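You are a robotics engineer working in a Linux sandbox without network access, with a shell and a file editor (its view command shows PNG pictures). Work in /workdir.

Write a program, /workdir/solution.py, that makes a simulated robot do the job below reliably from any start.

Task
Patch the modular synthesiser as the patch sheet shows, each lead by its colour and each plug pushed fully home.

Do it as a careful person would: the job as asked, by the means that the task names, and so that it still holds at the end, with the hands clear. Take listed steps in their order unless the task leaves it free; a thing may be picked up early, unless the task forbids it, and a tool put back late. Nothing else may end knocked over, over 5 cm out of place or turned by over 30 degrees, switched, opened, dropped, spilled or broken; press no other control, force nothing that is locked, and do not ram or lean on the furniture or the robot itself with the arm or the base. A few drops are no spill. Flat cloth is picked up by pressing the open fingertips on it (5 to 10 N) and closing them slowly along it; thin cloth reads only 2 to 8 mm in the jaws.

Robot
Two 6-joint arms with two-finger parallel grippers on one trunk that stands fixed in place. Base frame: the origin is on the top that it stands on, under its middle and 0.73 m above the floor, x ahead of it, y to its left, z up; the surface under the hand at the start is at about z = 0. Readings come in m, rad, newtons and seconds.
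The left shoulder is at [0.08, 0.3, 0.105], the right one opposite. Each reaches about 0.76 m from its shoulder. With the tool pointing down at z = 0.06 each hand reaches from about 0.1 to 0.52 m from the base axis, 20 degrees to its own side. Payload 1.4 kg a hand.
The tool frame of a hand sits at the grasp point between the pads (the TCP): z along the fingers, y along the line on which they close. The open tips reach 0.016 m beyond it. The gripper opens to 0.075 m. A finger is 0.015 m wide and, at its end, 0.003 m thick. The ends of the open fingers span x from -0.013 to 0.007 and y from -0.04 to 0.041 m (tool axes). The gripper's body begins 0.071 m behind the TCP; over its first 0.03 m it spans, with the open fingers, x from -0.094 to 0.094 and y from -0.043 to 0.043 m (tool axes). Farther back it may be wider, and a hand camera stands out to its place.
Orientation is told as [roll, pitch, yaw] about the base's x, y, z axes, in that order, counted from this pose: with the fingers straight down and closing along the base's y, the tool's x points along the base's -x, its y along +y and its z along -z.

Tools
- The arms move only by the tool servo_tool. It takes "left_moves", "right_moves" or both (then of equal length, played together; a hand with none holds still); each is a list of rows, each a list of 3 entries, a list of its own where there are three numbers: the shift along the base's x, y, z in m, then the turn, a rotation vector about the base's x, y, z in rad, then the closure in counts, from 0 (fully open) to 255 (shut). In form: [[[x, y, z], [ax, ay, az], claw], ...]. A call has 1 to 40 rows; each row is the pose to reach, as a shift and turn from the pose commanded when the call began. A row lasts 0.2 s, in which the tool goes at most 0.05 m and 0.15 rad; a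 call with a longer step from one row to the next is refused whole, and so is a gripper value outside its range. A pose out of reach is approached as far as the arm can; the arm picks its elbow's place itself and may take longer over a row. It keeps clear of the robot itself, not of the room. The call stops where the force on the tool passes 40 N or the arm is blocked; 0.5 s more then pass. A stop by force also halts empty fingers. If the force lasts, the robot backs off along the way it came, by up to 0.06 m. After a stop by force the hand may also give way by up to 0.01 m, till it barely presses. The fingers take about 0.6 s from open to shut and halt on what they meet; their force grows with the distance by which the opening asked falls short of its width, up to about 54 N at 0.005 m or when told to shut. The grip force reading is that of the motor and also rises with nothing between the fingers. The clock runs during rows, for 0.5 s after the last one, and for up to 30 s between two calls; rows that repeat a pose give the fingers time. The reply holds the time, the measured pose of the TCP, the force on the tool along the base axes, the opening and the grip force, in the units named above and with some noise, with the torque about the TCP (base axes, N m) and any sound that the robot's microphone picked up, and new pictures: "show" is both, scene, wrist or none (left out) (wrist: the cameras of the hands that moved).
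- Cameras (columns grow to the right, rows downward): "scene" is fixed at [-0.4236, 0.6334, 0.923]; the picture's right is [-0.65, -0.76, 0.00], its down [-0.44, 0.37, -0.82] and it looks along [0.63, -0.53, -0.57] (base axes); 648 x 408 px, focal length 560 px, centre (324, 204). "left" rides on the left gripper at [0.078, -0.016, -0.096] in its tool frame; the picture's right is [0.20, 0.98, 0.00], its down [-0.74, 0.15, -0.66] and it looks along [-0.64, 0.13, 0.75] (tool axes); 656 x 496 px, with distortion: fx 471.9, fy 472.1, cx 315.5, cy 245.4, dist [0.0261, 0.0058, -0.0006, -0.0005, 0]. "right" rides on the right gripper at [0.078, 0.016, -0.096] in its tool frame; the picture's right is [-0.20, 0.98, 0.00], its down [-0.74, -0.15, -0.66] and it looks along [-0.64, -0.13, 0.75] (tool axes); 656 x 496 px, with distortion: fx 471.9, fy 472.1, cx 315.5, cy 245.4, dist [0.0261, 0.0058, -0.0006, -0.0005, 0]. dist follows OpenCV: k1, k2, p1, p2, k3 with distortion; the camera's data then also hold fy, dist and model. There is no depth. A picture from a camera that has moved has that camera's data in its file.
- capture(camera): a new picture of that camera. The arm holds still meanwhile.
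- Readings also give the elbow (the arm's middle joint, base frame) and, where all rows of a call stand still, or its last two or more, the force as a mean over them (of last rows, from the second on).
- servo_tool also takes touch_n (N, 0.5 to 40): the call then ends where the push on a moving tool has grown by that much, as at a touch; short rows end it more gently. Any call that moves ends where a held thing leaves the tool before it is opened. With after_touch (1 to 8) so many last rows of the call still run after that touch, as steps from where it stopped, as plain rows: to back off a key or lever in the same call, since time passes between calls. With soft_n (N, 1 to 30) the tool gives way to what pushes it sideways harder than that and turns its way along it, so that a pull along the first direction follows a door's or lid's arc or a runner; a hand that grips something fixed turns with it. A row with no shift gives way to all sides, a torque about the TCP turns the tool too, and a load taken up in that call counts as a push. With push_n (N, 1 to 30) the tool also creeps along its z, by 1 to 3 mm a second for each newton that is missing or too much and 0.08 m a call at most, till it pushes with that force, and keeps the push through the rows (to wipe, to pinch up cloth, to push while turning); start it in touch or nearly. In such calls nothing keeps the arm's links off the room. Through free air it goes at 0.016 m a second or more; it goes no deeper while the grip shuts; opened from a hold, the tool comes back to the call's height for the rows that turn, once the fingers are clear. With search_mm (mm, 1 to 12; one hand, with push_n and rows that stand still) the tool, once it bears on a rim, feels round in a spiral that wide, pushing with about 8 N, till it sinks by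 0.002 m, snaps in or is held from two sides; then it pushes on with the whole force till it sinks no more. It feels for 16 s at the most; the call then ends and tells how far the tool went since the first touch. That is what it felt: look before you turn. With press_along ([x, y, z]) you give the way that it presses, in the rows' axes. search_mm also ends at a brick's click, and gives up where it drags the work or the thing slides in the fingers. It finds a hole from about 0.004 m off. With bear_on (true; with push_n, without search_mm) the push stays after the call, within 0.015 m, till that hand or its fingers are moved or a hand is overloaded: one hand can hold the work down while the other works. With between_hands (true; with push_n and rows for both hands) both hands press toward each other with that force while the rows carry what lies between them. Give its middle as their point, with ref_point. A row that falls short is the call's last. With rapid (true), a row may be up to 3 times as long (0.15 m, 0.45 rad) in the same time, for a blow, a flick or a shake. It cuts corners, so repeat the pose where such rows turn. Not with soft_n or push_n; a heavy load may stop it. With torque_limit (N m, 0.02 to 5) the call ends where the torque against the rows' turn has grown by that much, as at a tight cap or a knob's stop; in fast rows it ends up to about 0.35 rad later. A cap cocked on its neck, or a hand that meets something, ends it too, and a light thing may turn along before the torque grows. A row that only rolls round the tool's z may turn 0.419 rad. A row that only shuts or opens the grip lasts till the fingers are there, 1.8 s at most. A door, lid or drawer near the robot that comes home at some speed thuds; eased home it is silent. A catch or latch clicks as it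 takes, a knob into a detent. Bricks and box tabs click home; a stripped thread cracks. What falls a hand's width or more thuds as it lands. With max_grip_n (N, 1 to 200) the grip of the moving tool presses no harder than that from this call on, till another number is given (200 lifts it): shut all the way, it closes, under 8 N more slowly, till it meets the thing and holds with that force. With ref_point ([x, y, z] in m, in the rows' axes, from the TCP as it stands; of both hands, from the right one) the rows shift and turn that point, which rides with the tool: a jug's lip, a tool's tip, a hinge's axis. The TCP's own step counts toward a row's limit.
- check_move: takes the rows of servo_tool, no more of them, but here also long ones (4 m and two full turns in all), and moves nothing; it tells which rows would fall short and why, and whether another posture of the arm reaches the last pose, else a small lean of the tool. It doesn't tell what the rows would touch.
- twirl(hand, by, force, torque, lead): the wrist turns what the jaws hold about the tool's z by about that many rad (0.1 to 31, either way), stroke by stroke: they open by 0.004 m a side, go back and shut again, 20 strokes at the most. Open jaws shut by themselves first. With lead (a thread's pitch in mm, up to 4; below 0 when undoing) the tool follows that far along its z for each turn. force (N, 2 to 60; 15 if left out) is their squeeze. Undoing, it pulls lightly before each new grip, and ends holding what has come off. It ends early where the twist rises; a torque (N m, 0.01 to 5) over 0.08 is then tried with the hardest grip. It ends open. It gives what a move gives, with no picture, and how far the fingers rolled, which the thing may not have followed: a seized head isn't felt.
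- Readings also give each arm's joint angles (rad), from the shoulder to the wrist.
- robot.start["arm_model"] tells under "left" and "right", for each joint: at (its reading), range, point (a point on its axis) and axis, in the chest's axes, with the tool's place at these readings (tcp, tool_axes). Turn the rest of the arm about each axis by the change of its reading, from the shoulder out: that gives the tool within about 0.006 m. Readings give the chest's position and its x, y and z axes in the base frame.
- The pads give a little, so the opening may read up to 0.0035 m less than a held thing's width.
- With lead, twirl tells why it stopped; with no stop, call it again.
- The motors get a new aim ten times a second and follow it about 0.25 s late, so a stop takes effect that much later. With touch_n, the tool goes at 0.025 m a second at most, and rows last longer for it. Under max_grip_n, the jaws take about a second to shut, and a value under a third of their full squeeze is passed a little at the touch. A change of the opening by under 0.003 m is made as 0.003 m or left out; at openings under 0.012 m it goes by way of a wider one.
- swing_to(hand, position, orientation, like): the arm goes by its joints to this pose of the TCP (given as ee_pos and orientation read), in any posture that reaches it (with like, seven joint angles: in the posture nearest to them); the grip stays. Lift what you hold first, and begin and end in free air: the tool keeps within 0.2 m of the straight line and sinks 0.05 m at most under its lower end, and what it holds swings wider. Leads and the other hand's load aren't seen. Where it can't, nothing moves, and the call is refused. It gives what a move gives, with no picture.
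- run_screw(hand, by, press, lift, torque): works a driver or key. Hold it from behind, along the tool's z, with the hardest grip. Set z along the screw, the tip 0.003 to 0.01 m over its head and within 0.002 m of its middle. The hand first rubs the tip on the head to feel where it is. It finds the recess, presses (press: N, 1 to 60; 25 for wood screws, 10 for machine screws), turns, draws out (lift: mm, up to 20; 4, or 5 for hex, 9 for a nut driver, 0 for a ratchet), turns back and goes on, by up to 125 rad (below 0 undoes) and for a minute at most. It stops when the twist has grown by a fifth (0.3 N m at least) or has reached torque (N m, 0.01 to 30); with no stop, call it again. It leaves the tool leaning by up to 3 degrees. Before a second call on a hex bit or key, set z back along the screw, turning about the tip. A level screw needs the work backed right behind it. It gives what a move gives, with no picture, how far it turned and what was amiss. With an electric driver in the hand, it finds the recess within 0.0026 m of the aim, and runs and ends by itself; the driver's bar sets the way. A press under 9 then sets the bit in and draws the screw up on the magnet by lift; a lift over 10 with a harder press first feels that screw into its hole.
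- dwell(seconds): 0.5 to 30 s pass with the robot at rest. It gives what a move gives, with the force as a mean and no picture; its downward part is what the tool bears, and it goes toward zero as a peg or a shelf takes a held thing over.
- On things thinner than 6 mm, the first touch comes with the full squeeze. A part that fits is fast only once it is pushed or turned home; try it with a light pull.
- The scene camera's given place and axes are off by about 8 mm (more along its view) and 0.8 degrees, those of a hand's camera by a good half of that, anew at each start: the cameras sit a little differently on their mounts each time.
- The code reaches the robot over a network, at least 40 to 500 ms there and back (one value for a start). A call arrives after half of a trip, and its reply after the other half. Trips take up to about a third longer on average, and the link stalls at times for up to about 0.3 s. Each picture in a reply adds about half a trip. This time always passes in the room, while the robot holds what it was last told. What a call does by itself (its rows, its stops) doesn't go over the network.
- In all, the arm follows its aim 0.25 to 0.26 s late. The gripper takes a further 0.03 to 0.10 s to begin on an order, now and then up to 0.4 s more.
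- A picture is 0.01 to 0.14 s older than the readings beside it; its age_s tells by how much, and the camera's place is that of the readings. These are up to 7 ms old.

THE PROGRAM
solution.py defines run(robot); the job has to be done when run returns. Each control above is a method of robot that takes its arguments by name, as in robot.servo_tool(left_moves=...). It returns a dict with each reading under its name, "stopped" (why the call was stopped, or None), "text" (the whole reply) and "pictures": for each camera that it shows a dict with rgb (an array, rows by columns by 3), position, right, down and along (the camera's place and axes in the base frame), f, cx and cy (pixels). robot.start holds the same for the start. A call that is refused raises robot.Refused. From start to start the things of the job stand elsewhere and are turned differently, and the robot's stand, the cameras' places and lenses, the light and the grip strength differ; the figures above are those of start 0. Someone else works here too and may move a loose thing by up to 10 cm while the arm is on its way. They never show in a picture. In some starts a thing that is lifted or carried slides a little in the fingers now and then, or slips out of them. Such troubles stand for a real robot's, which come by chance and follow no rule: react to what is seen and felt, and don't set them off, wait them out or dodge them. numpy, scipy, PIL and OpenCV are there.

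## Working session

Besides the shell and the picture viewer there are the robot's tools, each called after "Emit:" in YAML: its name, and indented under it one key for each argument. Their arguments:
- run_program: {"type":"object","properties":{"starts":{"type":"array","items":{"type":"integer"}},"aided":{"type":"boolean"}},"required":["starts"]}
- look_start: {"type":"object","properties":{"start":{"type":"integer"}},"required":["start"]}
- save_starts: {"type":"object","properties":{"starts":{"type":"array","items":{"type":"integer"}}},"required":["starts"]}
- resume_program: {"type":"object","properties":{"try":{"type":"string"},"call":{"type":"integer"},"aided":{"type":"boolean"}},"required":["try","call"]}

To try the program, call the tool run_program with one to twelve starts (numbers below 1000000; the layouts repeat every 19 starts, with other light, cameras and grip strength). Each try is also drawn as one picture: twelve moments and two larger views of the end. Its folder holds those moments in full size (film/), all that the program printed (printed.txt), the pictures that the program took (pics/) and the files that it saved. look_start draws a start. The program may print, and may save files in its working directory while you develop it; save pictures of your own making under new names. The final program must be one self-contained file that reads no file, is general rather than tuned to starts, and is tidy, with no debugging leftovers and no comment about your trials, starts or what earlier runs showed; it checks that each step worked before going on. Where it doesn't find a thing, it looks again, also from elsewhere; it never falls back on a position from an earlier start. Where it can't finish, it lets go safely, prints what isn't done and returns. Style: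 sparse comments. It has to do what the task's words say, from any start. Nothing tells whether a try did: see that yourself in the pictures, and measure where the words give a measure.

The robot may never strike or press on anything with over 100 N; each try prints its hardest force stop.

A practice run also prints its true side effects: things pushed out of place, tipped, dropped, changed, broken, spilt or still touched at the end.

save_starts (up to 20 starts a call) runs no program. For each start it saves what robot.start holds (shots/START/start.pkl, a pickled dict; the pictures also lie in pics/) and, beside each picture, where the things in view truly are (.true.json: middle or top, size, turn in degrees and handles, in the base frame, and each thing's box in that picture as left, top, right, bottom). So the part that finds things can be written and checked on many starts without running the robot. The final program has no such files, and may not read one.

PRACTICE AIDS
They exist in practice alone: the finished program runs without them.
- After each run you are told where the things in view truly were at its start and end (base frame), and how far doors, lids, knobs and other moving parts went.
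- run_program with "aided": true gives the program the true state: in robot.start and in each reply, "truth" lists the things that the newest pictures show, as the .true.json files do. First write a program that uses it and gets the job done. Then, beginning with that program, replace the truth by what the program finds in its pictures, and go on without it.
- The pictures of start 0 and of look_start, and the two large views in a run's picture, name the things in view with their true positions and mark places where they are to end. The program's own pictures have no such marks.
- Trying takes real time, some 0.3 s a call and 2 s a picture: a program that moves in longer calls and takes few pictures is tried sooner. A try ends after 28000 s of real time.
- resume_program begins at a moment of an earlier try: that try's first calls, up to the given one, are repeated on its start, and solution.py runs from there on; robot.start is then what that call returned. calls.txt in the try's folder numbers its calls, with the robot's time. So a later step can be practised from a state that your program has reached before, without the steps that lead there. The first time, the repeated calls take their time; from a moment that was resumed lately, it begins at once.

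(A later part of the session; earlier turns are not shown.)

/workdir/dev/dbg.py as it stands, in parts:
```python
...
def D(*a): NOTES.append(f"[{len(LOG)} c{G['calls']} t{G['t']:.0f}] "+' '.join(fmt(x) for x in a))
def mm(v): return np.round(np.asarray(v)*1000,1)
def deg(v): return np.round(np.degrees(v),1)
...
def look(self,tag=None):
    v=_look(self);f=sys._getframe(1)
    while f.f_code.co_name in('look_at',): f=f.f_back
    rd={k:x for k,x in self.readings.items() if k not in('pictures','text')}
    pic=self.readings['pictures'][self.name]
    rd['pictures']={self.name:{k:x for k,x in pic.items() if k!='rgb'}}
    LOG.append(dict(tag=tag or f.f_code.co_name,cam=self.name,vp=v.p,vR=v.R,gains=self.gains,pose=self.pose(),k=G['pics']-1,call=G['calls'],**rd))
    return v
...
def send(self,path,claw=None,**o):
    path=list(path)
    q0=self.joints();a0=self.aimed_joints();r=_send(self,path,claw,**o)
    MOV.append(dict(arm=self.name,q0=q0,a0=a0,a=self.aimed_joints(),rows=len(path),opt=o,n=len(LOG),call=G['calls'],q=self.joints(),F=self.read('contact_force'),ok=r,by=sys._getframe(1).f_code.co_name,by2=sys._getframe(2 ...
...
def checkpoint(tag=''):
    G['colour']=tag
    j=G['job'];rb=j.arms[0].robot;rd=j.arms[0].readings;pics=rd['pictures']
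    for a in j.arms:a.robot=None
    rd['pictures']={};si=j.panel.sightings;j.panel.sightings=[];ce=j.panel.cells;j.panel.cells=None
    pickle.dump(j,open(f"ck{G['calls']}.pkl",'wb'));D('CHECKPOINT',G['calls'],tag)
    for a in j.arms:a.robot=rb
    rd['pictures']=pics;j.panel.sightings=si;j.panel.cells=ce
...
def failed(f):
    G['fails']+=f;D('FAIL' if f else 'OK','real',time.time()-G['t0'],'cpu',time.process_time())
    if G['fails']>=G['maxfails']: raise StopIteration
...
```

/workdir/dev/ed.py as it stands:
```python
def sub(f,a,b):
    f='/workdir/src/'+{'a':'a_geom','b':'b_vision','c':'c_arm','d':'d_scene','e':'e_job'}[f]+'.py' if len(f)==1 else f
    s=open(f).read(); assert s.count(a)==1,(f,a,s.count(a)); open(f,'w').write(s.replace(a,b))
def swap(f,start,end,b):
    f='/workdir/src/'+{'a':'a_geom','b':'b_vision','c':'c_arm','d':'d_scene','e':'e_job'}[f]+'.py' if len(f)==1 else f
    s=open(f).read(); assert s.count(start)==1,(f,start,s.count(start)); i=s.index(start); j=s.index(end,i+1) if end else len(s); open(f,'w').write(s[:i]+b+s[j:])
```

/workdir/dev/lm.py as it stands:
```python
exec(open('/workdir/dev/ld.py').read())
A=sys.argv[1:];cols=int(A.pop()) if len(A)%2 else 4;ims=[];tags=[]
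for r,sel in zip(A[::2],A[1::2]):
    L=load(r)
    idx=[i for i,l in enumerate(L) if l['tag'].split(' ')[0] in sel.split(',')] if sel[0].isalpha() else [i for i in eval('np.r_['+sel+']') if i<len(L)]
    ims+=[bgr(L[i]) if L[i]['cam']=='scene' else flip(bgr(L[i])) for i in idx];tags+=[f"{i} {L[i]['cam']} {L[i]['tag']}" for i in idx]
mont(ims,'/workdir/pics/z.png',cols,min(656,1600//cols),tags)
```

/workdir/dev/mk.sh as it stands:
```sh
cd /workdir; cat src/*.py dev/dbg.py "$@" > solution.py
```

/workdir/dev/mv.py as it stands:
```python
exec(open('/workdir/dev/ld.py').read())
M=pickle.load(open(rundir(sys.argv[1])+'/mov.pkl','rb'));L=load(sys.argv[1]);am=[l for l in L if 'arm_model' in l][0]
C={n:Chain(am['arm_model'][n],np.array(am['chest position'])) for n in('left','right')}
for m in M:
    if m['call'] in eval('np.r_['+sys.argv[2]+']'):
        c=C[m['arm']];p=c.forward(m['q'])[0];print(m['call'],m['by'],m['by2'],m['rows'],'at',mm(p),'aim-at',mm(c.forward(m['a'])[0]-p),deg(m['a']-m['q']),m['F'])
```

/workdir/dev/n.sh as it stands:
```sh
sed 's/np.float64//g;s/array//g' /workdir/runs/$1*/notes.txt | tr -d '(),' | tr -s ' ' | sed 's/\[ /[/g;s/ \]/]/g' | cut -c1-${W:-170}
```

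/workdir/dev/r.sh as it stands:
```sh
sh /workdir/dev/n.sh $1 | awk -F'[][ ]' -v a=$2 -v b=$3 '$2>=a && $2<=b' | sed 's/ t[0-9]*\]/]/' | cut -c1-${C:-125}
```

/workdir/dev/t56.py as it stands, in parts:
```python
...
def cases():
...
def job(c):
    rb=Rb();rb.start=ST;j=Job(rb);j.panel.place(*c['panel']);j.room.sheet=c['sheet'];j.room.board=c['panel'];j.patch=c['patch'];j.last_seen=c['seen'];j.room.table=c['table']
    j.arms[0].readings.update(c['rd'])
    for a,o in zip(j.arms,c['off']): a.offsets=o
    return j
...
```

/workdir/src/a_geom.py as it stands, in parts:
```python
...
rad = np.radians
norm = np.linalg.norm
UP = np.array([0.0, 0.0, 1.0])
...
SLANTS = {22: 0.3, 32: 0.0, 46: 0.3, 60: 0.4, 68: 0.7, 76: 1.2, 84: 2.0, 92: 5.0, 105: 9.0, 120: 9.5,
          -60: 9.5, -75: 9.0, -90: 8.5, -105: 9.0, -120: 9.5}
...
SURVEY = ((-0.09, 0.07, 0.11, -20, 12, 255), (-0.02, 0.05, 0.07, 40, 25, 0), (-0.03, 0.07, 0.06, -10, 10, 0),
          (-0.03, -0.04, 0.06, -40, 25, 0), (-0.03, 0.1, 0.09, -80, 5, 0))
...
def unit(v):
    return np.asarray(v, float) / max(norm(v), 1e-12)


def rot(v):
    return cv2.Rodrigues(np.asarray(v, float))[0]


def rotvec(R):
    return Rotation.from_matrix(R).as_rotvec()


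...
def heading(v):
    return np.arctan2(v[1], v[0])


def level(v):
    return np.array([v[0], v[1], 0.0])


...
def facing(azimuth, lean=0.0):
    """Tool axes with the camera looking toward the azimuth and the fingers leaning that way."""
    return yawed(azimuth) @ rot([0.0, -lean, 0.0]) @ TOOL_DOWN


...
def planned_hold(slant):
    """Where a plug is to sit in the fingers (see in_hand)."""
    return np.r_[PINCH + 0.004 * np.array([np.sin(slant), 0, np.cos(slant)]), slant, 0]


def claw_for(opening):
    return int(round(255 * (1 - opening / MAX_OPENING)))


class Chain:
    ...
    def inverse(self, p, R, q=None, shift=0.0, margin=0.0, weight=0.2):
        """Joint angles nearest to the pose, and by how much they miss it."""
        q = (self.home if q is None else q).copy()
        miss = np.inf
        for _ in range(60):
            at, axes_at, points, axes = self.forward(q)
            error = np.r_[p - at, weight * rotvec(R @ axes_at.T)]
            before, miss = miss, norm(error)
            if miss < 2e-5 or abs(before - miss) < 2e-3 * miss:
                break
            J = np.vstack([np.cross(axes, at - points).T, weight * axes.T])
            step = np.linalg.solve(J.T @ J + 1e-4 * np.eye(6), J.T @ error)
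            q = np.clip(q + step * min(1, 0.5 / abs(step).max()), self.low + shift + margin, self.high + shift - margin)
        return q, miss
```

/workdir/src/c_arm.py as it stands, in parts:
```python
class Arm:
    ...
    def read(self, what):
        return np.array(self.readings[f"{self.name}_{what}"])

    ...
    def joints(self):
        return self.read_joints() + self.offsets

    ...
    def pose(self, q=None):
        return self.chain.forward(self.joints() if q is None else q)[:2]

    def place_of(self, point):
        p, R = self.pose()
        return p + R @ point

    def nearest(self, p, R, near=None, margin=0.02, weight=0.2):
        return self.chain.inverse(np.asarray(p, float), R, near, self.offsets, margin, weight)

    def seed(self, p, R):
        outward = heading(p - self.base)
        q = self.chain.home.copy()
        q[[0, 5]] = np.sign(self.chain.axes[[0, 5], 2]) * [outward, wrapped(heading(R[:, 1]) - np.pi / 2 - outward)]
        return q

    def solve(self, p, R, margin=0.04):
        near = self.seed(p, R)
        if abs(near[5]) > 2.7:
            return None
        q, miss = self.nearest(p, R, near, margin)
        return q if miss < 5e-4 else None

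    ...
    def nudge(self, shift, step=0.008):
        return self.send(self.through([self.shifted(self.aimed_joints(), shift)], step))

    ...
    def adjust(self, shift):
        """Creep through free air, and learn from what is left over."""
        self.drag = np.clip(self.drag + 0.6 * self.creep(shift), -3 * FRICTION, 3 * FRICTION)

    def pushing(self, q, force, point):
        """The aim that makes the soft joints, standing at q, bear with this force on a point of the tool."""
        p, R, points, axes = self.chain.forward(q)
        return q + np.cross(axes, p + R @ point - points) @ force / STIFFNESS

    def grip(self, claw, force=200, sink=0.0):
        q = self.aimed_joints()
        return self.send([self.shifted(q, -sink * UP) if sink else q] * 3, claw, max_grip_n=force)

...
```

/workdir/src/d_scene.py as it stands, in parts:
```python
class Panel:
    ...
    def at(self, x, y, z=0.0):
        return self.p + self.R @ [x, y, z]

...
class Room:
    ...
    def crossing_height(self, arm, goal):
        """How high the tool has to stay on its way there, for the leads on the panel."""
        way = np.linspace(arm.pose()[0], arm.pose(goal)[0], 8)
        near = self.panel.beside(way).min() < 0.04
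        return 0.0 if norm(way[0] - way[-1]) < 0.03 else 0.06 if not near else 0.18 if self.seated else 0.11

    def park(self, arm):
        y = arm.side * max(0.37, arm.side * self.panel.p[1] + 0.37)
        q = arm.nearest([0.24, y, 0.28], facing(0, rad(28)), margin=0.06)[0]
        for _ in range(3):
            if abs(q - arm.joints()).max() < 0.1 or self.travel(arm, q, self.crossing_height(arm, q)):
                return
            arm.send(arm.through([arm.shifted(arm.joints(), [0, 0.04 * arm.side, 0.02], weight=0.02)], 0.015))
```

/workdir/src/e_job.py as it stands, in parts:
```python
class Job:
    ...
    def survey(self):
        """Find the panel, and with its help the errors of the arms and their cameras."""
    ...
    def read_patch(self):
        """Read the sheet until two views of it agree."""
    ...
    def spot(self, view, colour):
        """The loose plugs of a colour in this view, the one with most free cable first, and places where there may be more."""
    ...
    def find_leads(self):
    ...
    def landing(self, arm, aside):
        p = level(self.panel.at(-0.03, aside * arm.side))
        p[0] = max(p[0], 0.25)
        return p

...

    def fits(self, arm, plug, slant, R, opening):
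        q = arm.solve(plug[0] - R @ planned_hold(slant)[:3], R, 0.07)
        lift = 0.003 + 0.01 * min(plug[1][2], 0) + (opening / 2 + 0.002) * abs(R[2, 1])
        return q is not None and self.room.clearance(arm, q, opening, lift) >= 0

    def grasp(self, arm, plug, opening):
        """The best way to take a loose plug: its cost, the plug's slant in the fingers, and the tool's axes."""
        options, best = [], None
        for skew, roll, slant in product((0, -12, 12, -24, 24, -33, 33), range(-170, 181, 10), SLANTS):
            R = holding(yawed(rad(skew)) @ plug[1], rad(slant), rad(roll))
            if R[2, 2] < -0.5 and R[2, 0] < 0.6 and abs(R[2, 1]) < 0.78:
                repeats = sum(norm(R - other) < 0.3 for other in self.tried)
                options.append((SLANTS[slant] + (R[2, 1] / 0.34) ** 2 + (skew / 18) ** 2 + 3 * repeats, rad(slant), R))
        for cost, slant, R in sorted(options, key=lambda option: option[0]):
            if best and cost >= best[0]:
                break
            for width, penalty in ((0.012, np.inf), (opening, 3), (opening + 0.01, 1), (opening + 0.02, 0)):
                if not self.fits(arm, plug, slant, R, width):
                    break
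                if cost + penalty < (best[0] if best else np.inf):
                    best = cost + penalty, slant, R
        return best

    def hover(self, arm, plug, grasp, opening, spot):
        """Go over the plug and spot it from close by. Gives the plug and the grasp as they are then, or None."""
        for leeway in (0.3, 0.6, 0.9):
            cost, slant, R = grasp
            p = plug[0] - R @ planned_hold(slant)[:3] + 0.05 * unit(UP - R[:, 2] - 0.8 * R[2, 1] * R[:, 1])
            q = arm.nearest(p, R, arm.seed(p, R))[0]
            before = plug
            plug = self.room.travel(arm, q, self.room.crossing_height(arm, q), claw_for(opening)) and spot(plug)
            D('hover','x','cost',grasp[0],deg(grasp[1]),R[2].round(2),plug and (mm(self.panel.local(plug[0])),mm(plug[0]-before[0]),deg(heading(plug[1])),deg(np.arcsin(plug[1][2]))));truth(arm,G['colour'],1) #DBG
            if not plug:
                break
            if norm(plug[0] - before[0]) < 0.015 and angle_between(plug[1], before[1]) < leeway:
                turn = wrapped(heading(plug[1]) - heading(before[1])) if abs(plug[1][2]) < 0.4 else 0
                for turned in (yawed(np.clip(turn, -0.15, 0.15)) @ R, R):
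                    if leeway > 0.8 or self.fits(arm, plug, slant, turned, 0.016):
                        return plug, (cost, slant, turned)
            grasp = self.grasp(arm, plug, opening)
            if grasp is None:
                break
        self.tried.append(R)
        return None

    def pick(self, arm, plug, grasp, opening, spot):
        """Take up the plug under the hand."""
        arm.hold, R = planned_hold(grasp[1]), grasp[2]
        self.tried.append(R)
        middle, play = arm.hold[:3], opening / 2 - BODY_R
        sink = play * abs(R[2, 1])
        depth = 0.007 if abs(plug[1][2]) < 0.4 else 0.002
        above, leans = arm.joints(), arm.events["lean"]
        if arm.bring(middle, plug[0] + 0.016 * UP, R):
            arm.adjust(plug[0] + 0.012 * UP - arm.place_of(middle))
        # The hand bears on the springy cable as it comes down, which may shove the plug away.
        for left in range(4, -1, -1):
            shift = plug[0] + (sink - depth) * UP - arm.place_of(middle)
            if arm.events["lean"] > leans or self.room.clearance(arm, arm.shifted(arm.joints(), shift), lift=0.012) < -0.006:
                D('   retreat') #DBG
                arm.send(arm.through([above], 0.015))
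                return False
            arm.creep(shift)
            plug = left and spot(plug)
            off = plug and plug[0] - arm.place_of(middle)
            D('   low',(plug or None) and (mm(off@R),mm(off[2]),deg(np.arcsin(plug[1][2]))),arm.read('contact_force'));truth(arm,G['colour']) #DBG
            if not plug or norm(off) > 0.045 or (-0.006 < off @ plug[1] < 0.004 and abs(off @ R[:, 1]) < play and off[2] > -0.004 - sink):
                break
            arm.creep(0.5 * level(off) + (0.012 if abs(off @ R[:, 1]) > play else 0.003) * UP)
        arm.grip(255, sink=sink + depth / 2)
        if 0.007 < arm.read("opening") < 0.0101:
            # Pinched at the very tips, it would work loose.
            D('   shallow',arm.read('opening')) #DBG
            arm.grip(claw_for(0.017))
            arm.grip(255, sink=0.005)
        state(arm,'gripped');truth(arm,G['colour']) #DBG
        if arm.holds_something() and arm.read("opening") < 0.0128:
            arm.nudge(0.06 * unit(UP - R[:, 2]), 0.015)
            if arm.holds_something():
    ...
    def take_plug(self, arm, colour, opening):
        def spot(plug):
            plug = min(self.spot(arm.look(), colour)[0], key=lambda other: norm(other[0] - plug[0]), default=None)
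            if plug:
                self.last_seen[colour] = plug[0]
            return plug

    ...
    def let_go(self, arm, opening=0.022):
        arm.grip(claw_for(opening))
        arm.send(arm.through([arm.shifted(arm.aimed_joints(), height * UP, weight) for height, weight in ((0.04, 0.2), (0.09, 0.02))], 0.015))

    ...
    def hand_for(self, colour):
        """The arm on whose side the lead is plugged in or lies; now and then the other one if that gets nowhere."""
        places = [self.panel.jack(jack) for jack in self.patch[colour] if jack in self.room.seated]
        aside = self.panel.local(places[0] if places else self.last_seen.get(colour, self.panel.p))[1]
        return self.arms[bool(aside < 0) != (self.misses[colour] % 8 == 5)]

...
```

```bash
cd /workdir && cp -r src /tmp/src_032 && python3 - <<'E'
exec(open('dev/ed.py').read())
sub('e','''    def fits(self, arm, plug, slant, R, opening):
        q = arm.solve(plug[0] - R @ planned_hold(slant)[:3], R, 0.07)''','''    def fits(self, arm, plug, slant, R, opening, margin=0.07):
        q = arm.solve(plug[0] - R @ planned_hold(slant)[:3], R, margin)''')
sub('e','range(-170, 181, 10), SLANTS','range(-175, 181, 5), SLANTS')
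sub('e','''                options.append((SLANTS[slant] + (R[2, 1] / 0.34) ** 2 + (skew / 18) ** 2 + 3 * repeats, rad(slant), R))''',
'''                awkward = (R[2, 1] / 0.3) ** 2 + (R[2, 1] / 0.36) ** 4 + (skew / 21) ** 2
                options.append((SLANTS[slant] + awkward + 3 * repeats, rad(slant), R))''')
sub('e','''self.room.crossing_height(arm, q), claw_for(opening)) and spot(plug)
            D('hover','x','cost',grasp[0],deg(grasp[1]),R[2].round(2),''','''self.room.crossing_height(arm, q), claw) and spot(plug)
            D('hover','x','cost',grasp[0],deg(grasp[1]),R[2].round(2),'skew',deg(np.arcsin(R[:,1]@before[1])),''')
sub('e','''            before = plug
''','''            before, claw = plug, claw_for(opening + 0.014 * abs(R[:, 1] @ plug[1]))
''')
sub('e','self.fits(arm, plug, slant, turned, 0.016)','self.fits(arm, plug, slant, turned, 0.016, margin=0)')
sub('e','''        sink = play * abs(R[2, 1])
''','''        rolled = play * R[2, 1] * (level(R[:, 1]) + np.sign(R[2, 1]) * UP)
''')
sub('e','''plug[0] + 0.016 * UP, R):
            arm.adjust(plug[0] + 0.012 * UP - arm''','''plug[0] + rolled + 0.016 * UP, R):
            arm.adjust(plug[0] + rolled + 0.012 * UP - arm''')
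sub('e','plug[0] + (sink - depth) * UP - arm','plug[0] + rolled - depth * UP - arm')
sub('e','off = plug and plug[0] - arm.place_of(middle)','off = plug and plug[0] + rolled - arm.place_of(middle)')
sub('e','abs(off @ R[:, 1]) < play and off[2] > -0.004 - sink)','abs(level(off) @ R[:, 1]) < play and off[2] > -0.004)')
sub('e','''        arm.grip(255, sink=sink + depth / 2)
''','''        if rolled[2] > 0.001:
            # The upper finger would pass over the plug unless the hand sinks while they close.
            arm.send([arm.pushing(arm.joints(), -3 * UP, middle)] * 4, claw_for(0.016))
            D('   staged',mm(arm.place_of(middle)),arm.read('contact_force'),arm.read('opening')) #DBG
            arm.grip(255)
        else:
            arm.grip(255, sink=depth / 2)
''')
E
cat > dev/x33.py <<'E'
def main(robot):
    j=Job(robot)
    j.survey();j.read_patch();j.find_leads();checkpoint('yellow')
    for col in ('yellow','purple'):
        G['colour']=col;a=j.hand_for(col)
        for k in range(3):
            checkpoint(col);j.tried=[]
            ok=j.take_plug(a,col,0.028);o=a.read('opening')
            if ok:
                a.look();a.nudge(-0.052*unit(UP-a.pose()[1][:,2]),0.015);j.let_go(a)
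            print(col,ok,o);failed(not ok)
        j.room.park(a)
E
python3 dev/t56.py; sh dev/mk.sh dev/x33.py; cat dev/s.py
```

```text
2 0.0
3 0.0
4 0.0
6 y: 633=s84 r0.34 k-31 c6.6; 636=s84 r0.34 k-22 c5.4; 674=s84 r0.42 k-22 c7.2; p: 652=s60 r-0.17 k0 c0.8; 686=s60 r-0.26 k-0 c1.4; 8.2
7 0.0
8 y: 659=s68 r0.26 k-32 c4.2; 698=s60 r0.42 k-30 c9.8; p: 634=s68 r-0.17 k24 c2.4; 675=s68 r-0.34 k31 c5.3; 5.7
9 y: 585=s60 r0.09 k12 c0.8; 624=s60 r0.34 k11 c2.8; 1.4
10 y: 671=s60 r0.34 k-31 c5.0; 710=s60 r0.57 k-10 c11.8; p: 656=s68 r-0.26 k23 c3.0; 696=s60 r-0.34 k31 c5.0; 7.2
11 0.0
12 y: 590=s68 r0.17 k-12 c1.4; 630=s60 r0.26 k-32 c3.9; p: 597=s76 r-0.17 k12 c1.9; 637=s68 r-0.26 k32 c4.2; 4.4
15 0.0
17 y: 615=s60 r0.09 k-0 c0.5; 656=s60 r0.57 k0 c13.5; p: 593=s60 r0.00 k-0 c0.4; 627=s68 r-0.26 k23 c3.0; 6.3
import sys,glob,re
# one line for each attempt
for pat in sys.argv[1:]:
  for d in sorted(glob.glob(f'/workdir/runs/{pat}*')):
    txt=open(d+'/notes.txt').read();print('==',d.split('/')[-1],*[l.strip() for l in open(d+'/printed.txt') if 'seated;' in l or 'Error' in l or 'broke' in l])
    for part in txt.split('CHECKPOINT')[1:]:
        ls=part.split('\n');o=ls[0].split()[:2];o.append('p'+re.findall(r'\[(\d+) c',part)[0] if re.findall(r'\[(\d+) c',part) else '')
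        for l in ls[1:]:
            if '] ' not in l: continue
            b=l.split('] ',1)[1].strip();w=b.split()
            if not w: continue
            n=lambda:[float(x) for x in re.findall(r'-?\d+\.?\d*(?:e-?\d+)?',b.replace('float64',''))]
            if w[0]=='find': o.append('f')
            elif w[0]=='hover': o.append(f'H{n()[1]:.0f}'+('-none' if b.endswith('None') else f'/{n()[0]:.0f}'))
            elif w[0]=='gripped': o.append('g%.1f'%(1000*n()[-2]))
            elif w[0]=='hold': v=n();o.append(f'({v[0]:.0f},{v[2]:.0f},{v[3]:.0f}°'+(f' t{v[-1]:.0f}' if 'true' in b else '')+(f' s{v[5]:.0f}' if v[5]<29 else '')+')')
            elif w[0]=='wipe': o.append('W' if 'None' not in b and 'False' not in b else 'W-nofind')
            elif w[0]=='insert': o.append(f'I{w[2]}az{n()[1]:.0f}')
            elif w[0]=='off': o.append(f'v{n()[2]:.0f}' if 'DOWN' in b else '.')
            elif w[0]=='press': o=[x for x in o if not (x[0]=='P' and x is o[-1])]+(['P'+w[1]] if o[-1]!='snap' else [])
            elif w[0]=='low': o.append('l' if 'None' not in b else 'l?')
            elif w[0]=='landed': o.append('@%.1f'%(n()[0]**2+n()[1]**2)**.5)
            elif w[0]=='refind': o.append('R?' if 'None' in b else 'R%.0f'%(n()[0]**2+n()[1]**2)**.5)
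            elif w[0]=='said': o.append('snap' if 'snap' in b else '<'+' '.join(re.findall(r'pop|thud|leant|\d+ N|blocked|out of reach|left the tool|force on|click|crack',b) or [b[5:50]])+'>')
            elif w[0] in('true','pinch-plug','wiped','tip'): pass
            else: o.append(w[0]+(w[1] if w[0]=='lost' else ''))
        s=re.sub(r'( f){4,}',lambda m:f' f{len(m[0])//2}',' '.join(o).replace(' .','.').replace('out of reach','oor').replace('RESYNC','RS').replace(' inspect',' i'))
        import os
        if not os.environ.get('F') or not s.endswith('OK') or '<' in s or s.count('az')>1: print(s)
```

Emit:
run_program:
  starts: [46,44,48]
  aided: true

```text
start 46: the program ran to its end; ended at 357 s after 195 calls; force stops 0; side effects: none; picture: runs/033_start46/film.png
truly, at the start (base frame, m): red patch lead middle [0.584, 0.445, 0.005]; red patch plug middle [0.565, 0.344, 0.006], turned 179.0 degrees; red patch plug middle [0.608, 0.345, 0.006], turned -177.0 degrees; yellow patch lead middle [0.703, -0.379, 0.003]; yellow patch plug middle [0.665, -0.283, 0.006], turned -170.0 degrees; yellow patch plug middle [0.707, -0.276, 0.006], turned -170.0 degrees; blue patch lead middle [0.587, -0.363, 0.003]; blue patch plug middle [0.583, -0.261, 0.006], turned 171.0 degrees; blue patch plug middle [0.625, -0.267, 0.006], turned 171.0 degrees; green patch lead middle [0.548, 0.423, 0.003]; orange patch lead middle [0.473, -0.345, 0.003]; orange patch plug middle [0.489, -0.244, 0.006], turned 159.0 degrees; orange patch plug middle [0.528, -0.258, 0.006], turned 159.0 degrees; purple patch lead middle [0.66, 0.441, 0.003]; purple patch plug middle [0.652, 0.339, 0.006], turned -173.0 degrees; purple patch plug middle [0.693, 0.345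, 0.006], turned -173.0 degrees
truly, at the end (base frame, m): red patch lead middle [0.575, 0.442, 0.004]; red patch plug middle [0.556, 0.344, 0.006], turned 176.0 degrees; red patch plug middle [0.57, 0.342, 0.006], turned 167.0 degrees; yellow patch lead middle [0.644, -0.385, 0.003]; yellow patch plug middle [0.64, -0.287, 0.006], turned 164.0 degrees; yellow patch plug middle [0.698, -0.289, 0.006], turned 160.0 degrees; blue patch lead middle [0.586, -0.362, 0.003]; blue patch plug middle [0.583, -0.261, 0.006], turned 171.0 degrees; blue patch plug middle [0.622, -0.266, 0.006], turned 169.0 degrees; green patch lead middle [0.548, 0.423, 0.003]; green patch plug middle [0.483, 0.343, 0.006], turned 153.0 degrees; green patch plug middle [0.521, 0.324, 0.006], turned 152.0 degrees; orange patch lead middle [0.473, -0.345, 0.003]; orange patch plug middle [0.489, -0.244, 0.006], turned 159.0 degrees; orange patch plug middle [0.528, -0.258, 0.006], turned 159.0 degrees; purple patch lead middle [0.627, 0.436, 0.004]
truly, parts that move: cooler swing button slides from 0 (shut) to 1 (open) mm: -0 at the start, -0 to -0 on the way, -0 at the end
yellow True 0.0104
yellow True 0.0104
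yellow True 0.0108
purple False 0.0338
purple True 0.0104
purple True 0.0108

start 44: the program ran to its end; ended at 366 s after 192 calls; force stops 0; side effects: none; picture: runs/033_start44/film.png
truly, at the start (base frame, m): red patch lead middle [0.572, 0.397, 0.003]; red patch plug middle [0.557, 0.296, 0.006], turned -176.0 degrees; red patch plug middle [0.599, 0.299, 0.006], turned -176.0 degrees; yellow patch lead middle [0.691, -0.406, 0.003]; yellow patch plug middle [0.645, -0.315, 0.006], turned -165.0 degrees; yellow patch plug middle [0.685, -0.304, 0.006], turned -165.0 degrees; blue patch lead middle [0.583, -0.387, 0.003]; blue patch plug middle [0.555, -0.288, 0.006], turned -176.0 degrees; blue patch plug middle [0.597, -0.285, 0.006], turned -176.0 degrees; green patch lead middle [0.511, 0.4, 0.003]; green patch plug middle [0.479, 0.302, 0.006], turned 173.0 degrees; green patch plug middle [0.52, 0.298, 0.006], turned 173.0 degrees; orange patch lead middle [0.503, -0.339, 0.003]; orange patch plug middle [0.482, -0.239, 0.006], turned 180.0 degrees; orange patch plug middle [0.524, -0.239, 0.006], turned -180.0 degrees; purple patch lead middle [0.647, 0.396, 0.003]
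truly, at the end (base frame, m): red patch lead middle [0.57, 0.397, 0.003]; red patch plug middle [0.557, 0.296, 0.006], turned -176.0 degrees; red patch plug middle [0.598, 0.297, 0.006], turned -172.0 degrees; yellow patch lead middle [0.618, -0.399, 0.005]; yellow patch plug middle [0.617, -0.301, 0.006], turned 159.0 degrees; yellow patch plug middle [0.681, -0.308, 0.006], turned 155.0 degrees; blue patch lead middle [0.58, -0.384, 0.003]; blue patch plug middle [0.555, -0.288, 0.006], turned -176.0 degrees; blue patch plug middle [0.586, -0.281, 0.006], turned -175.0 degrees; green patch lead middle [0.511, 0.4, 0.003]; green patch plug middle [0.479, 0.302, 0.006], turned 173.0 degrees; green patch plug middle [0.52, 0.298, 0.006], turned 173.0 degrees; orange patch lead middle [0.503, -0.339, 0.003]; orange patch plug middle [0.482, -0.239, 0.006], turned 180.0 degrees; orange patch plug middle [0.524, -0.239, 0.006], turned -180.0 degrees; purple patch lead middle [0.632, 0.402, 0.003]
truly, parts that move: cooler swing button slides from 0 (shut) to 1 (open) mm: -0 at the start, -0 to -0 on the way, -0 at the end; seventh cooler louvre turns from 0 (shut) to 35 (open) degrees: 0 at the start, 0 to 0 on the way, 0 at the end
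yellow True 0.0105
yellow True 0.0105
yellow True 0.0105
purple True 0.0105
purple True 0.0105
purple True 0.0105

start 48: the program ran to its end; ended at 368 s after 188 calls; force stops 0; side effects: none; picture: runs/033_start48/film.png
truly, at the start (base frame, m): red patch lead middle [0.605, 0.411, 0.003]; red patch plug middle [0.577, 0.313, 0.006], turned 176.0 degrees; red patch plug middle [0.619, 0.31, 0.006], turned 176.0 degrees; yellow patch lead middle [0.696, -0.336, 0.003]; yellow patch plug middle [0.668, -0.237, 0.006], turned -176.0 degrees; yellow patch plug middle [0.71, -0.234, 0.006], turned -176.0 degrees; blue patch lead middle [0.549, -0.343, 0.003]; blue patch plug middle [0.569, -0.242, 0.006], turned 157.0 degrees; blue patch plug middle [0.608, -0.259, 0.006], turned 157.0 degrees; green patch lead middle [0.5, 0.404, 0.003]; green patch plug middle [0.477, 0.304, 0.006], turned 179.0 degrees; green patch plug middle [0.519, 0.303, 0.006], turned 179.0 degrees; orange patch lead middle [0.504, -0.37, 0.004]; orange patch plug middle [0.49, -0.266, 0.006], turned 179.0 degrees; orange patch plug middle [0.533, -0.274, 0.006], turned 175.0 degrees; purple patch lead middle [0.671, 0.432, 0.003]
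truly, at the end (base frame, m): red patch lead middle [0.599, 0.409, 0.003]; red patch plug middle [0.577, 0.31, 0.006], turned -177.0 degrees; red patch plug middle [0.622, 0.307, 0.007], turned 174.0 degrees; yellow patch lead middle [0.654, -0.344, 0.003]; yellow patch plug middle [0.641, -0.246, 0.006], turned 168.0 degrees; yellow patch plug middle [0.703, -0.245, 0.006], turned 163.0 degrees; blue patch lead middle [0.549, -0.343, 0.003]; blue patch plug middle [0.569, -0.242, 0.006], turned 157.0 degrees; blue patch plug middle [0.608, -0.259, 0.006], turned 157.0 degrees; green patch lead middle [0.5, 0.404, 0.003]; green patch plug middle [0.477, 0.304, 0.006], turned 179.0 degrees; green patch plug middle [0.519, 0.303, 0.006], turned 179.0 degrees; orange patch lead middle [0.504, -0.37, 0.004]; orange patch plug middle [0.49, -0.266, 0.006], turned 179.0 degrees; orange patch plug middle [0.533, -0.274, 0.006], turned 175.0 degrees; purple patch lead middle [0.631, 0.421, 0.005]
yellow True 0.0105
yellow True 0.0105
yellow True 0.0105
purple True 0.0105
purple False 0.028
purple True 0.0105
```

```bash
cd /workdir; python3 dev/s.py 033; grep -B8 -A3 retreat runs/033*/notes.txt | cut -d- -f2- | cut -c1-200 | grep -v true
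```

```text
== 033_start44
48 yellow p21
48 yellow p22 f H84/7 l l staged shallow g10.5 OK
71 yellow p27 f H84/3 l l staged g10.5 OK
102 yellow p32 f H76/3 l l staged g10.5 OK TRAVEL
125 purple p37 f H60/1 l g10.5 OK
148 purple p41 f H60/1 l staged g10.5 OK
173 purple p45 f H60/2 l staged g10.5 OK
== 033_start46
45 yellow p20
45 yellow p21 f H68/4 l l staged g10.4 OK
75 yellow p26 f H68/2 l staged g10.4 OK
100 yellow p30 f H68/2 l staged g10.8 OK TRAVEL
128 purple p34 f H68/1 H68/2 retreat FAIL
143 purple p37 f H76/3 l l staged g10.4 OK
166 purple p42 f H76/2 l staged g10.8 <oor> RS OK TRAVEL
== 033_start48
45 yellow p20
45 yellow p21 f H60/5 l staged g10.1 OK
61 yellow p25 f H60/2 l staged g10.5 OK
86 yellow p29 f H60/2 l staged g10.5 OK TRAVEL
106 purple p33 f H68/2 l staged g10.5 OK
131 purple p37 f H68/1 l l l l l? g0.0 FAIL
161 purple p43 f H60/2 l g10.5 OK TRAVEL
[32 c116 t209] gripped p=[ 644.6 -279.3   14.2] z=[ 0.33  0.28 -0.9 ] F=[-1.2  0.3  3.6] open=0.0108 gf=49.7
[33 c125 t224] OK real 195 cpu 37.59
[33 c125 t224] TRAVEL FAILED -0.02873 -0.01123
[33 c128 t233] CHECKPOINT 128 purple
[34 c131 t238] find purple [634.4 357.    5.8] True [(array([674.9, 364.8,   5.8]), np.float64(-97.2), np.float64(0.0)), (array([632.9, 358.7,   7.7]), np.float64(-64.7), np.float64(0.0))] []
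[35 c134 t246] hover x cost 1.089 68 [ 0.37 -0.17 -0.91] skew -0 (array([255.6, 349.8, -46.2]), array([ 5.4,  2.9, -1.9]), np.float64(-81.5), np.float64(0.0))
[36 c137 t251] hover x cost 2.094 68 [ 0.37 -0.09 -0.92] skew 23.9 (array([257.8, 350. , -46.2]), array([2.2, 0. , 0. ]), np.float64(-81.2), np.float64(0.0))
runs/033_start46/notes.txt:[36 c141 t260]    retreat
[36 c143 t264] FAIL real 232.8 cpu 43.77
[36 c143 t264] CHECKPOINT 143 purple
[37 c145 t268] find purple [640.4 361.5   5.8] True [(array([676.9, 362.9,   5.8]), np.float64(-86.4), np.float64(0.0)), (array([588.2, 350.1,   8.4]), np.float64(-103.5), np.float64(0.0))] []
```

```bash
cd /workdir && python3 dev/mv.py 033_start46 132:145; C=170 sh dev/r.sh 033_start48 37 43; python3 dev/mv.py 033_start48 135:160; python3 dev/lm.py 033_start46 33,34,35,36 033_start48 36,37,38,39,40,41,42,43 4
```

```text
133 travel hover 18 at [618.2 363.8  69.1] aim-at [-0.8  4.5 -0.8] [-0.6  0.9 -1.5  1.1 -0.3 -0.2] [ 3.7 -0.3  1.5]
136 travel hover 3 at [598.6 362.1  23.9] aim-at [3.4 2.4 5.4] [-0.   0.5 -2.2  0.7  0.4 -0. ] [-5.8 -2.  -2.4]
139 bring pick 3 at [633.7 367.9  31.8] aim-at [-2.7 -3.5 -7.4] [ 0.3  0.2  0.8  0.   0.3 -0. ] [-6.7 -1.2  0.2]
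141 creep adjust 7 at [630.4 365.1  19.8] aim-at [ -7.4  -4.3 -14.7] [ 0.3  1.2  0.2  1.4  0.5 -0.2] [-7.1 -1.4  0. ]
143 pick take_plug 3 at [601.8 360.9  22.4] aim-at [-3.2  1.2  1.5] [-0.1  0.4 -1.4  1.8  0.5 -0.4] [8.8 2.1 1.3]
144 travel look_at 17 at [566.7 317.4 102.4] aim-at [-0.5 -0.9  6.8] [ 0.3 -1.2  0.8 -0.6  0.6 -0.1] [11.2  1.   4.1]
[37 c133] find purple [657.8 331.5 5.8] True [[697.2 332. 7.] -88.8 0.0 [637.1 327.2 6.9] -57.7 0.0] []
[38 c136] hover x cost 0.7878 68 [0.37 -0.09 -0.92] skew 0 [255.6 310.3 -44.7] [-0.7 1.2 0.4] -74.8 0.0
[39 c143] low [-2.1 4.6 3.3] -4.2 0.0 [6.9 2.2 4.7]
[40 c148] low [-2.3 5.3 4.4] -5.4 0.0 [5.7 1.1 3.4]
[41 c152] low [-2.8 6. 4.8] -6.0 0.0 [6.3 2.7 2.9]
[42 c155] low [-3.1 6. 4.9] -6.2 0.0 [8.1 3.3 2.9]
[42 c157] low None [2.7 2.4 3.5]
[42 c158] gripped p=[637.6 328.9 28.4] z=[0.42 -0.26 -0.87] F=[-1.6 -0.2 1.9] open=0.0 gf=36.8
[42 c161] FAIL real 301.9 cpu 53.96
[42 c161] CHECKPOINT 161 purple
[43 c164] find purple [636.7 324.4 5.8] True [[645.9 322.2 7.] -81.3 0.0 [695.4 330.9 7.2] -84.1 0.0] []
135 travel hover 19 at [625.6 334.6  73.7] aim-at [-0.8  3.  -5.6] [-0.5 -0.2  1.9 -1.3 -0.6 -0. ] [1.4 0.3 0.9]
138 bring pick 3 at [634.6 334.1  44.6] aim-at [-1.5 -1.1 -8.4] [-0.   0.1  1.8 -1.1 -0.4  0.3] [-0.5  0.6  1.3]
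140 creep adjust 5 at [632.4 332.3  27. ] aim-at [ 0.5 -0.9  7.3] [ 0.1 -1.5  1.4 -0.9 -0.1  0.3] [6.6 0.9 0.4]
142 creep pick 5 at [636.7 333.5  22.9] aim-at [ -5.1   0.4 -13.7] [-0.1  0.5  1.7 -0.6  0.2 -0.1] [6.9 2.2 4.7]
145 creep pick 2 at [634.9 332.1  26.2] aim-at [-0.1  0.2  5. ] [-0.  -0.9  0.7 -0.4  0.1 -0. ] [5.3 1.6 0.2]
147 creep pick 5 at [636.3 332.7  23.9] aim-at [-3.7 -0.1 -6.9] [-0.  -0.1  1.5 -0.5  0.2  0.1] [5.7 1.1 3.4]
150 creep pick 2 at [635.4 331.5  26.3] aim-at [-1.3 -0.7  5.8] [ 0.  -1.7  2.1 -1.2  0.   0.2] [ 8.   2.7 -1. ]
151 creep pick 5 at [637.  331.9  24.4] aim-at [-5.3 -1.5 -7.6] [ 0.  -0.3  1.9 -0.5 -0.   0.1] [6.3 2.7 2.9]
153 creep pick 3 at [634.8 331.1  28. ] aim-at [-0.5 -1.1  4.7] [ 0.1 -1.   1.  -0.5  0.1  0.3] [11.4  2.8  0. ]
154 creep pick 6 at [637.2 330.9  24.5] aim-at [-5.4 -2.4 -7.9] [ 0.1 -0.1  1.6 -0.3  0.1 -0. ] [8.1 3.3 2.9]
156 creep pick 3 at [635.8 331.4  27.6] aim-at [-1.7 -2.2  5.1] [ 0.2 -1.4  1.5 -0.6  0.1  0.3] [ 5.4  1.4 -1.4]
157 creep pick 6 at [636.9 330.4  25.1] aim-at [-5.4 -2.7 -8.9] [ 0.2  0.   1.4 -0.1  0.3  0.3] [2.7 2.4 3.5]
158 grip pick 3 at [637.6 328.9  28.4] aim-at [ -6.   -1.2 -15.8] [0.2 1.  0.6 0.7 0.9 0.2] [-1.6 -0.2  1.9]
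159 grip let_go 3 at [638.2 329.6  26.8] aim-at [ -6.6  -1.9 -14.1] [ 0.2  1.   0.3  1.2  0.5 -0.2] [1.4 1.4 2.3]
```

View /workdir/pics/z.png

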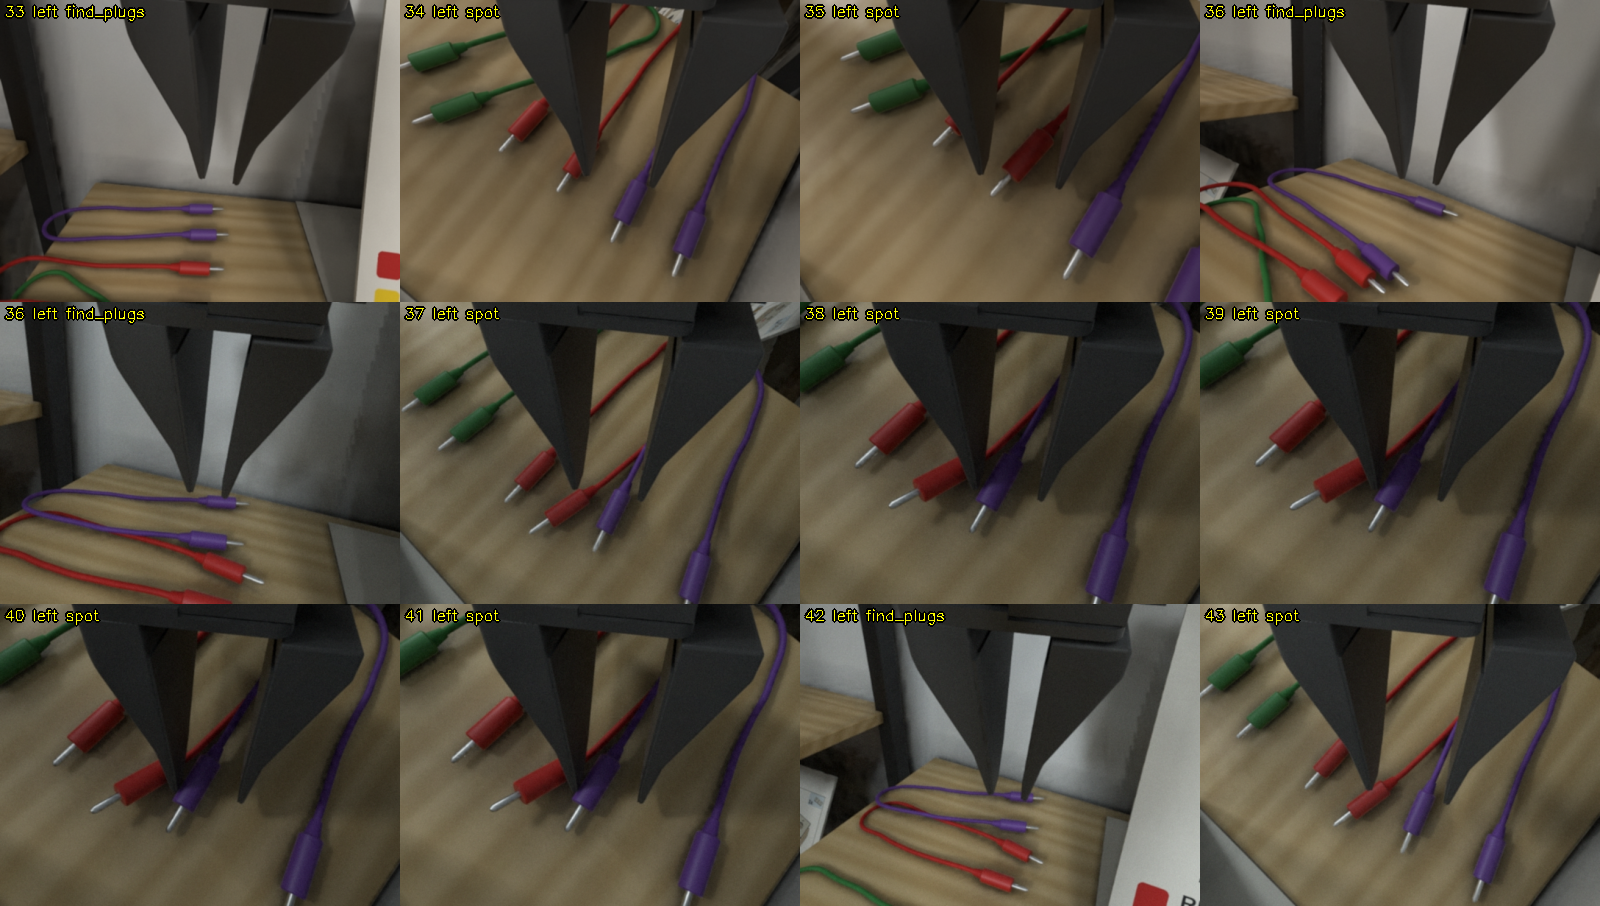

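```bash
cd /workdir && cat > dev/t58.py <<'E'
__name__='x';exec(open('/workdir/dev/t56.py').read())
C=cases()
for s in (2,8,17):
    j=job(C[s]);self=j
    for arm in j.arms[:1]:
        def show(n,p,R,q):
            P,RR=arm.pose(q);print(s,n,mm(P-p).round(),deg(norm(rotvec(R@RR.T))),deg(q).round())
        R = rot([0, -rad(40), 0]) @ facing(rad(60) * arm.side);p=self.landing(arm, 0.29) + 0.32 * UP
        show('haul',p,R,arm.nearest(p, R, margin=0.1, weight=0.02)[0])
        for aside, z in ((0.12, 0.4), (-0.06, 0.39), (-0.14, 0.27), (-0.22, 0.15), (-0.24, 0.08)):
            p = self.landing(arm, aside) + [-0.06 * (z > 0.2), 0, z]
            R = facing(heading(p - arm.base), 0.3 + 1.5 * z)
            show('ho',p,R,arm.nearest(p, R, arm.seed(p, R), 0.12, 0.01)[0])
        if s==2:
          p,R=np.array([0.24,0.37,0.28]),facing(0, rad(28));show('park',p,R,arm.nearest(p,R,margin=0.06)[0])
          for x, y, lean in ((0.19, 0.12, 3), (0.19, 0.02, 20), (0.14, 0.04, -5),(0.24,0.33,10)):
            p,R=np.array([x,y,0.17]),facing(rad(-30),rad(lean));show('gl',p,R,arm.nearest(p,R,margin=0.08)[0])
        for x, y, z, azimuth, lean, claw in SURVEY:
            p,R=self.panel.at(x, y * arm.side, z),facing(rad(azimuth) * arm.side, rad(lean));q,m=arm.nearest(p,R,margin=0.08)
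            if m>1e-3: show('sv',p,R,q)
        p,R=np.array([0.63,0.36,0.07]),facing(rad(90),rad(-20));show('far',p,R,arm.nearest(p,R,arm.seed(p,R))[0])
E
python3 dev/t58.py > /tmp/a.txt; python3 - <<'E'
exec(open('dev/ed.py').read())
sub('c','''        miss = np.inf
        for _ in range(60):''','''        low, high, miss = self.low + shift + margin, self.high + shift - margin, np.inf
        for _ in range(60):''')
sub('c','''            step = np.linalg.solve(J.T @ J + 1e-4 * np.eye(6), J.T @ error)
            q = np.clip(q + step * min(1, 0.5 / abs(step).max()), self.low + shift + margin, self.high + shift - margin)
''','''            for _ in range(3):
                step = np.linalg.solve(J.T @ J + 1e-4 * np.eye(6), J.T @ error)
                stuck = (q <= low) & (step < 0) | (q >= high) & (step > 0)
                if not stuck.any():
                    break
                J[:, stuck] = 0
            q = np.clip(q + step * 0.5 / max(abs(step).max(), 0.5), low, high)
''')
E
python3 dev/t58.py > /tmp/b.txt; paste /tmp/a.txt /tmp/b.txt | tr -s ' '
```

```text
2 haul [14. 1. 12.] 5.8 [ -4. -32. 88. 78. 88. 57.]	2 haul [14. 1. 12.] 5.8 [ -4. -32. 88. 78. 88. 57.]
2 ho [ 4. -6. 8.] 6.4 [ 57. -18. 63. 77. 90. -0.]	2 ho [ 4. -6. 8.] 6.4 [ 57. -18. 63. 77. 90. -0.]
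2 ho [ 0. -0. -4.] 2.9 [71. 15. 35. 77. 90. 0.]	2 ho [ 0. -0. -4.] 2.9 [71. 15. 35. 77. 90. 0.]
2 ho [-0. 0. -0.] 0.4 [74. 30. 38. 71. 90. 0.]	2 ho [-0. 0. -0.] 0.4 [74. 30. 38. 71. 90. 0.]
2 ho [ -1. 4. -10.] 7.1 [71. 50. 35. 58. 90. 0.]	2 ho [ -1. 4. -10.] 7.1 [71. 50. 35. 58. 90. 0.]
2 ho [ -2. 6. -13.] 9.1 [71. 58. 35. 54. 90. 0.]	2 ho [ -2. 6. -13.] 9.1 [71. 58. 35. 54. 90. 0.]
2 park [36. 18. 20.] 10.5 [-26. -20. 83. 81. 78. -24.]	2 park [36. 18. 20.] 10.5 [-26. -20. 83. 81. 78. -24.]
2 gl [ 10. -13. -1.] 3.9 [51. -4. 97. 80. 91. 21.]	2 gl [ 10. -13. -1.] 3.9 [51. -4. 97. 80. 91. 21.]
2 gl [-0. 0. -0.] 0.0 [ 67. 2. 92. 70. 102. 35.]	2 gl [-0. 0. -0.] 0.0 [ 67. 2. 92. 70. 102. 35.]
2 gl [ 20. -44. -1.] 11.4 [66. 12. 81. 80. 87. 36.]	2 gl [ 20. -44. -1.] 11.4 [66. 12. 81. 80. 87. 36.]
2 gl [9. 1. 0.] 2.0 [ -7. -18. 108. 80. 84. -36.]	2 gl [9. 1. 0.] 2.0 [ -7. -18. 108. 80. 84. -36.]
2 sv [ 9. -24. 0.] 6.0 [ 70. 11. 92. 80. 113. 112.]	2 sv [ 9. -24. 0.] 6.0 [ 70. 11. 92. 80. 113. 112.]
2 far [-121. -34. -221.] 15.8 [-16. 89. 29. 83. 71. 74.]	2 far [-121. -34. -221.] 15.8 [-16. 89. 29. 83. 71. 74.]
8 haul [0. 0. 0.] 0.0 [-19. -12. 78. 76. 78. 45.]	8 haul [0. 0. 0.] 0.0 [-19. -12. 78. 76. 78. 45.]
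8 ho [ 3. -2. 4.] 3.5 [ 34. -14. 59. 80. 90. -0.]	8 ho [ 3. -2. 4.] 3.5 [ 34. -14. 59. 80. 90. -0.]
8 ho [ 1. -1. 1.] 1.4 [59. 11. 36. 80. 90. 0.]	8 ho [ 1. -1. 1.] 1.4 [59. 11. 36. 80. 90. 0.]
8 ho [ 0. -0. 0.] 0.1 [65. 18. 56. 66. 90. 0.]	8 ho [ 0. -0. 0.] 0.1 [65. 18. 56. 66. 90. 0.]
8 ho [-0. 1. -2.] 1.1 [64. 47. 36. 66. 90. 0.]	8 ho [-0. 1. -2.] 1.1 [64. 47. 36. 66. 90. 0.]
8 ho [-1. 2. -3.] 2.3 [65. 55. 36. 63. 90. 0.]	8 ho [-1. 2. -3.] 2.3 [65. 55. 36. 63. 90. 0.]
8 far [-133. -37. -215.] 19.1 [-16. 89. 30. 86. 71. 74.]	8 far [-133. -37. -215.] 19.1 [-16. 89. 30. 86. 71. 74.]
17 haul [8. 2. 6.] 3.2 [-17. -27. 86. 79. 79. 47.]	17 haul [8. 2. 6.] 3.2 [-17. -27. 86. 79. 79. 47.]
17 ho [ 5. -6. 9.] 7.1 [ 49. -20. 64. 78. 90. -0.]	17 ho [ 5. -6. 9.] 7.1 [ 49. -20. 64. 78. 90. -0.]
17 ho [ 1. -2. 2.] 2.7 [67. 11. 38. 78. 90. 0.]	17 ho [ 1. -2. 2.] 2.7 [67. 11. 38. 78. 90. 0.]
17 ho [-0. 0. -0.] 0.1 [71. 21. 51. 67. 90. 0.]	17 ho [-0. 0. -0.] 0.1 [71. 21. 51. 67. 90. 0.]
17 ho [-1. 2. -4.] 3.3 [68. 48. 34. 64. 90. 0.]	17 ho [-1. 2. -4.] 3.3 [68. 48. 34. 64. 90. 0.]
17 ho [-1. 3. -7.] 5.0 [69. 57. 34. 60. 90. 0.]	17 ho [-1. 3. -7.] 5.0 [69. 57. 34. 60. 90. 0.]
17 far [-122. -34. -221.] 16.1 [-16. 89. 29. 83. 71. 74.]	17 far [-122. -34. -221.] 16.1 [-16. 89. 29. 83. 71. 74.]Traceback (most recent call last):
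  File "<stdin>", line 2, in <module>
  File "<string>", line 3, in sub
AssertionError: ('/workdir/src/c_arm.py', '        miss = np.inf\n        for _ in range(60):', 0)
```

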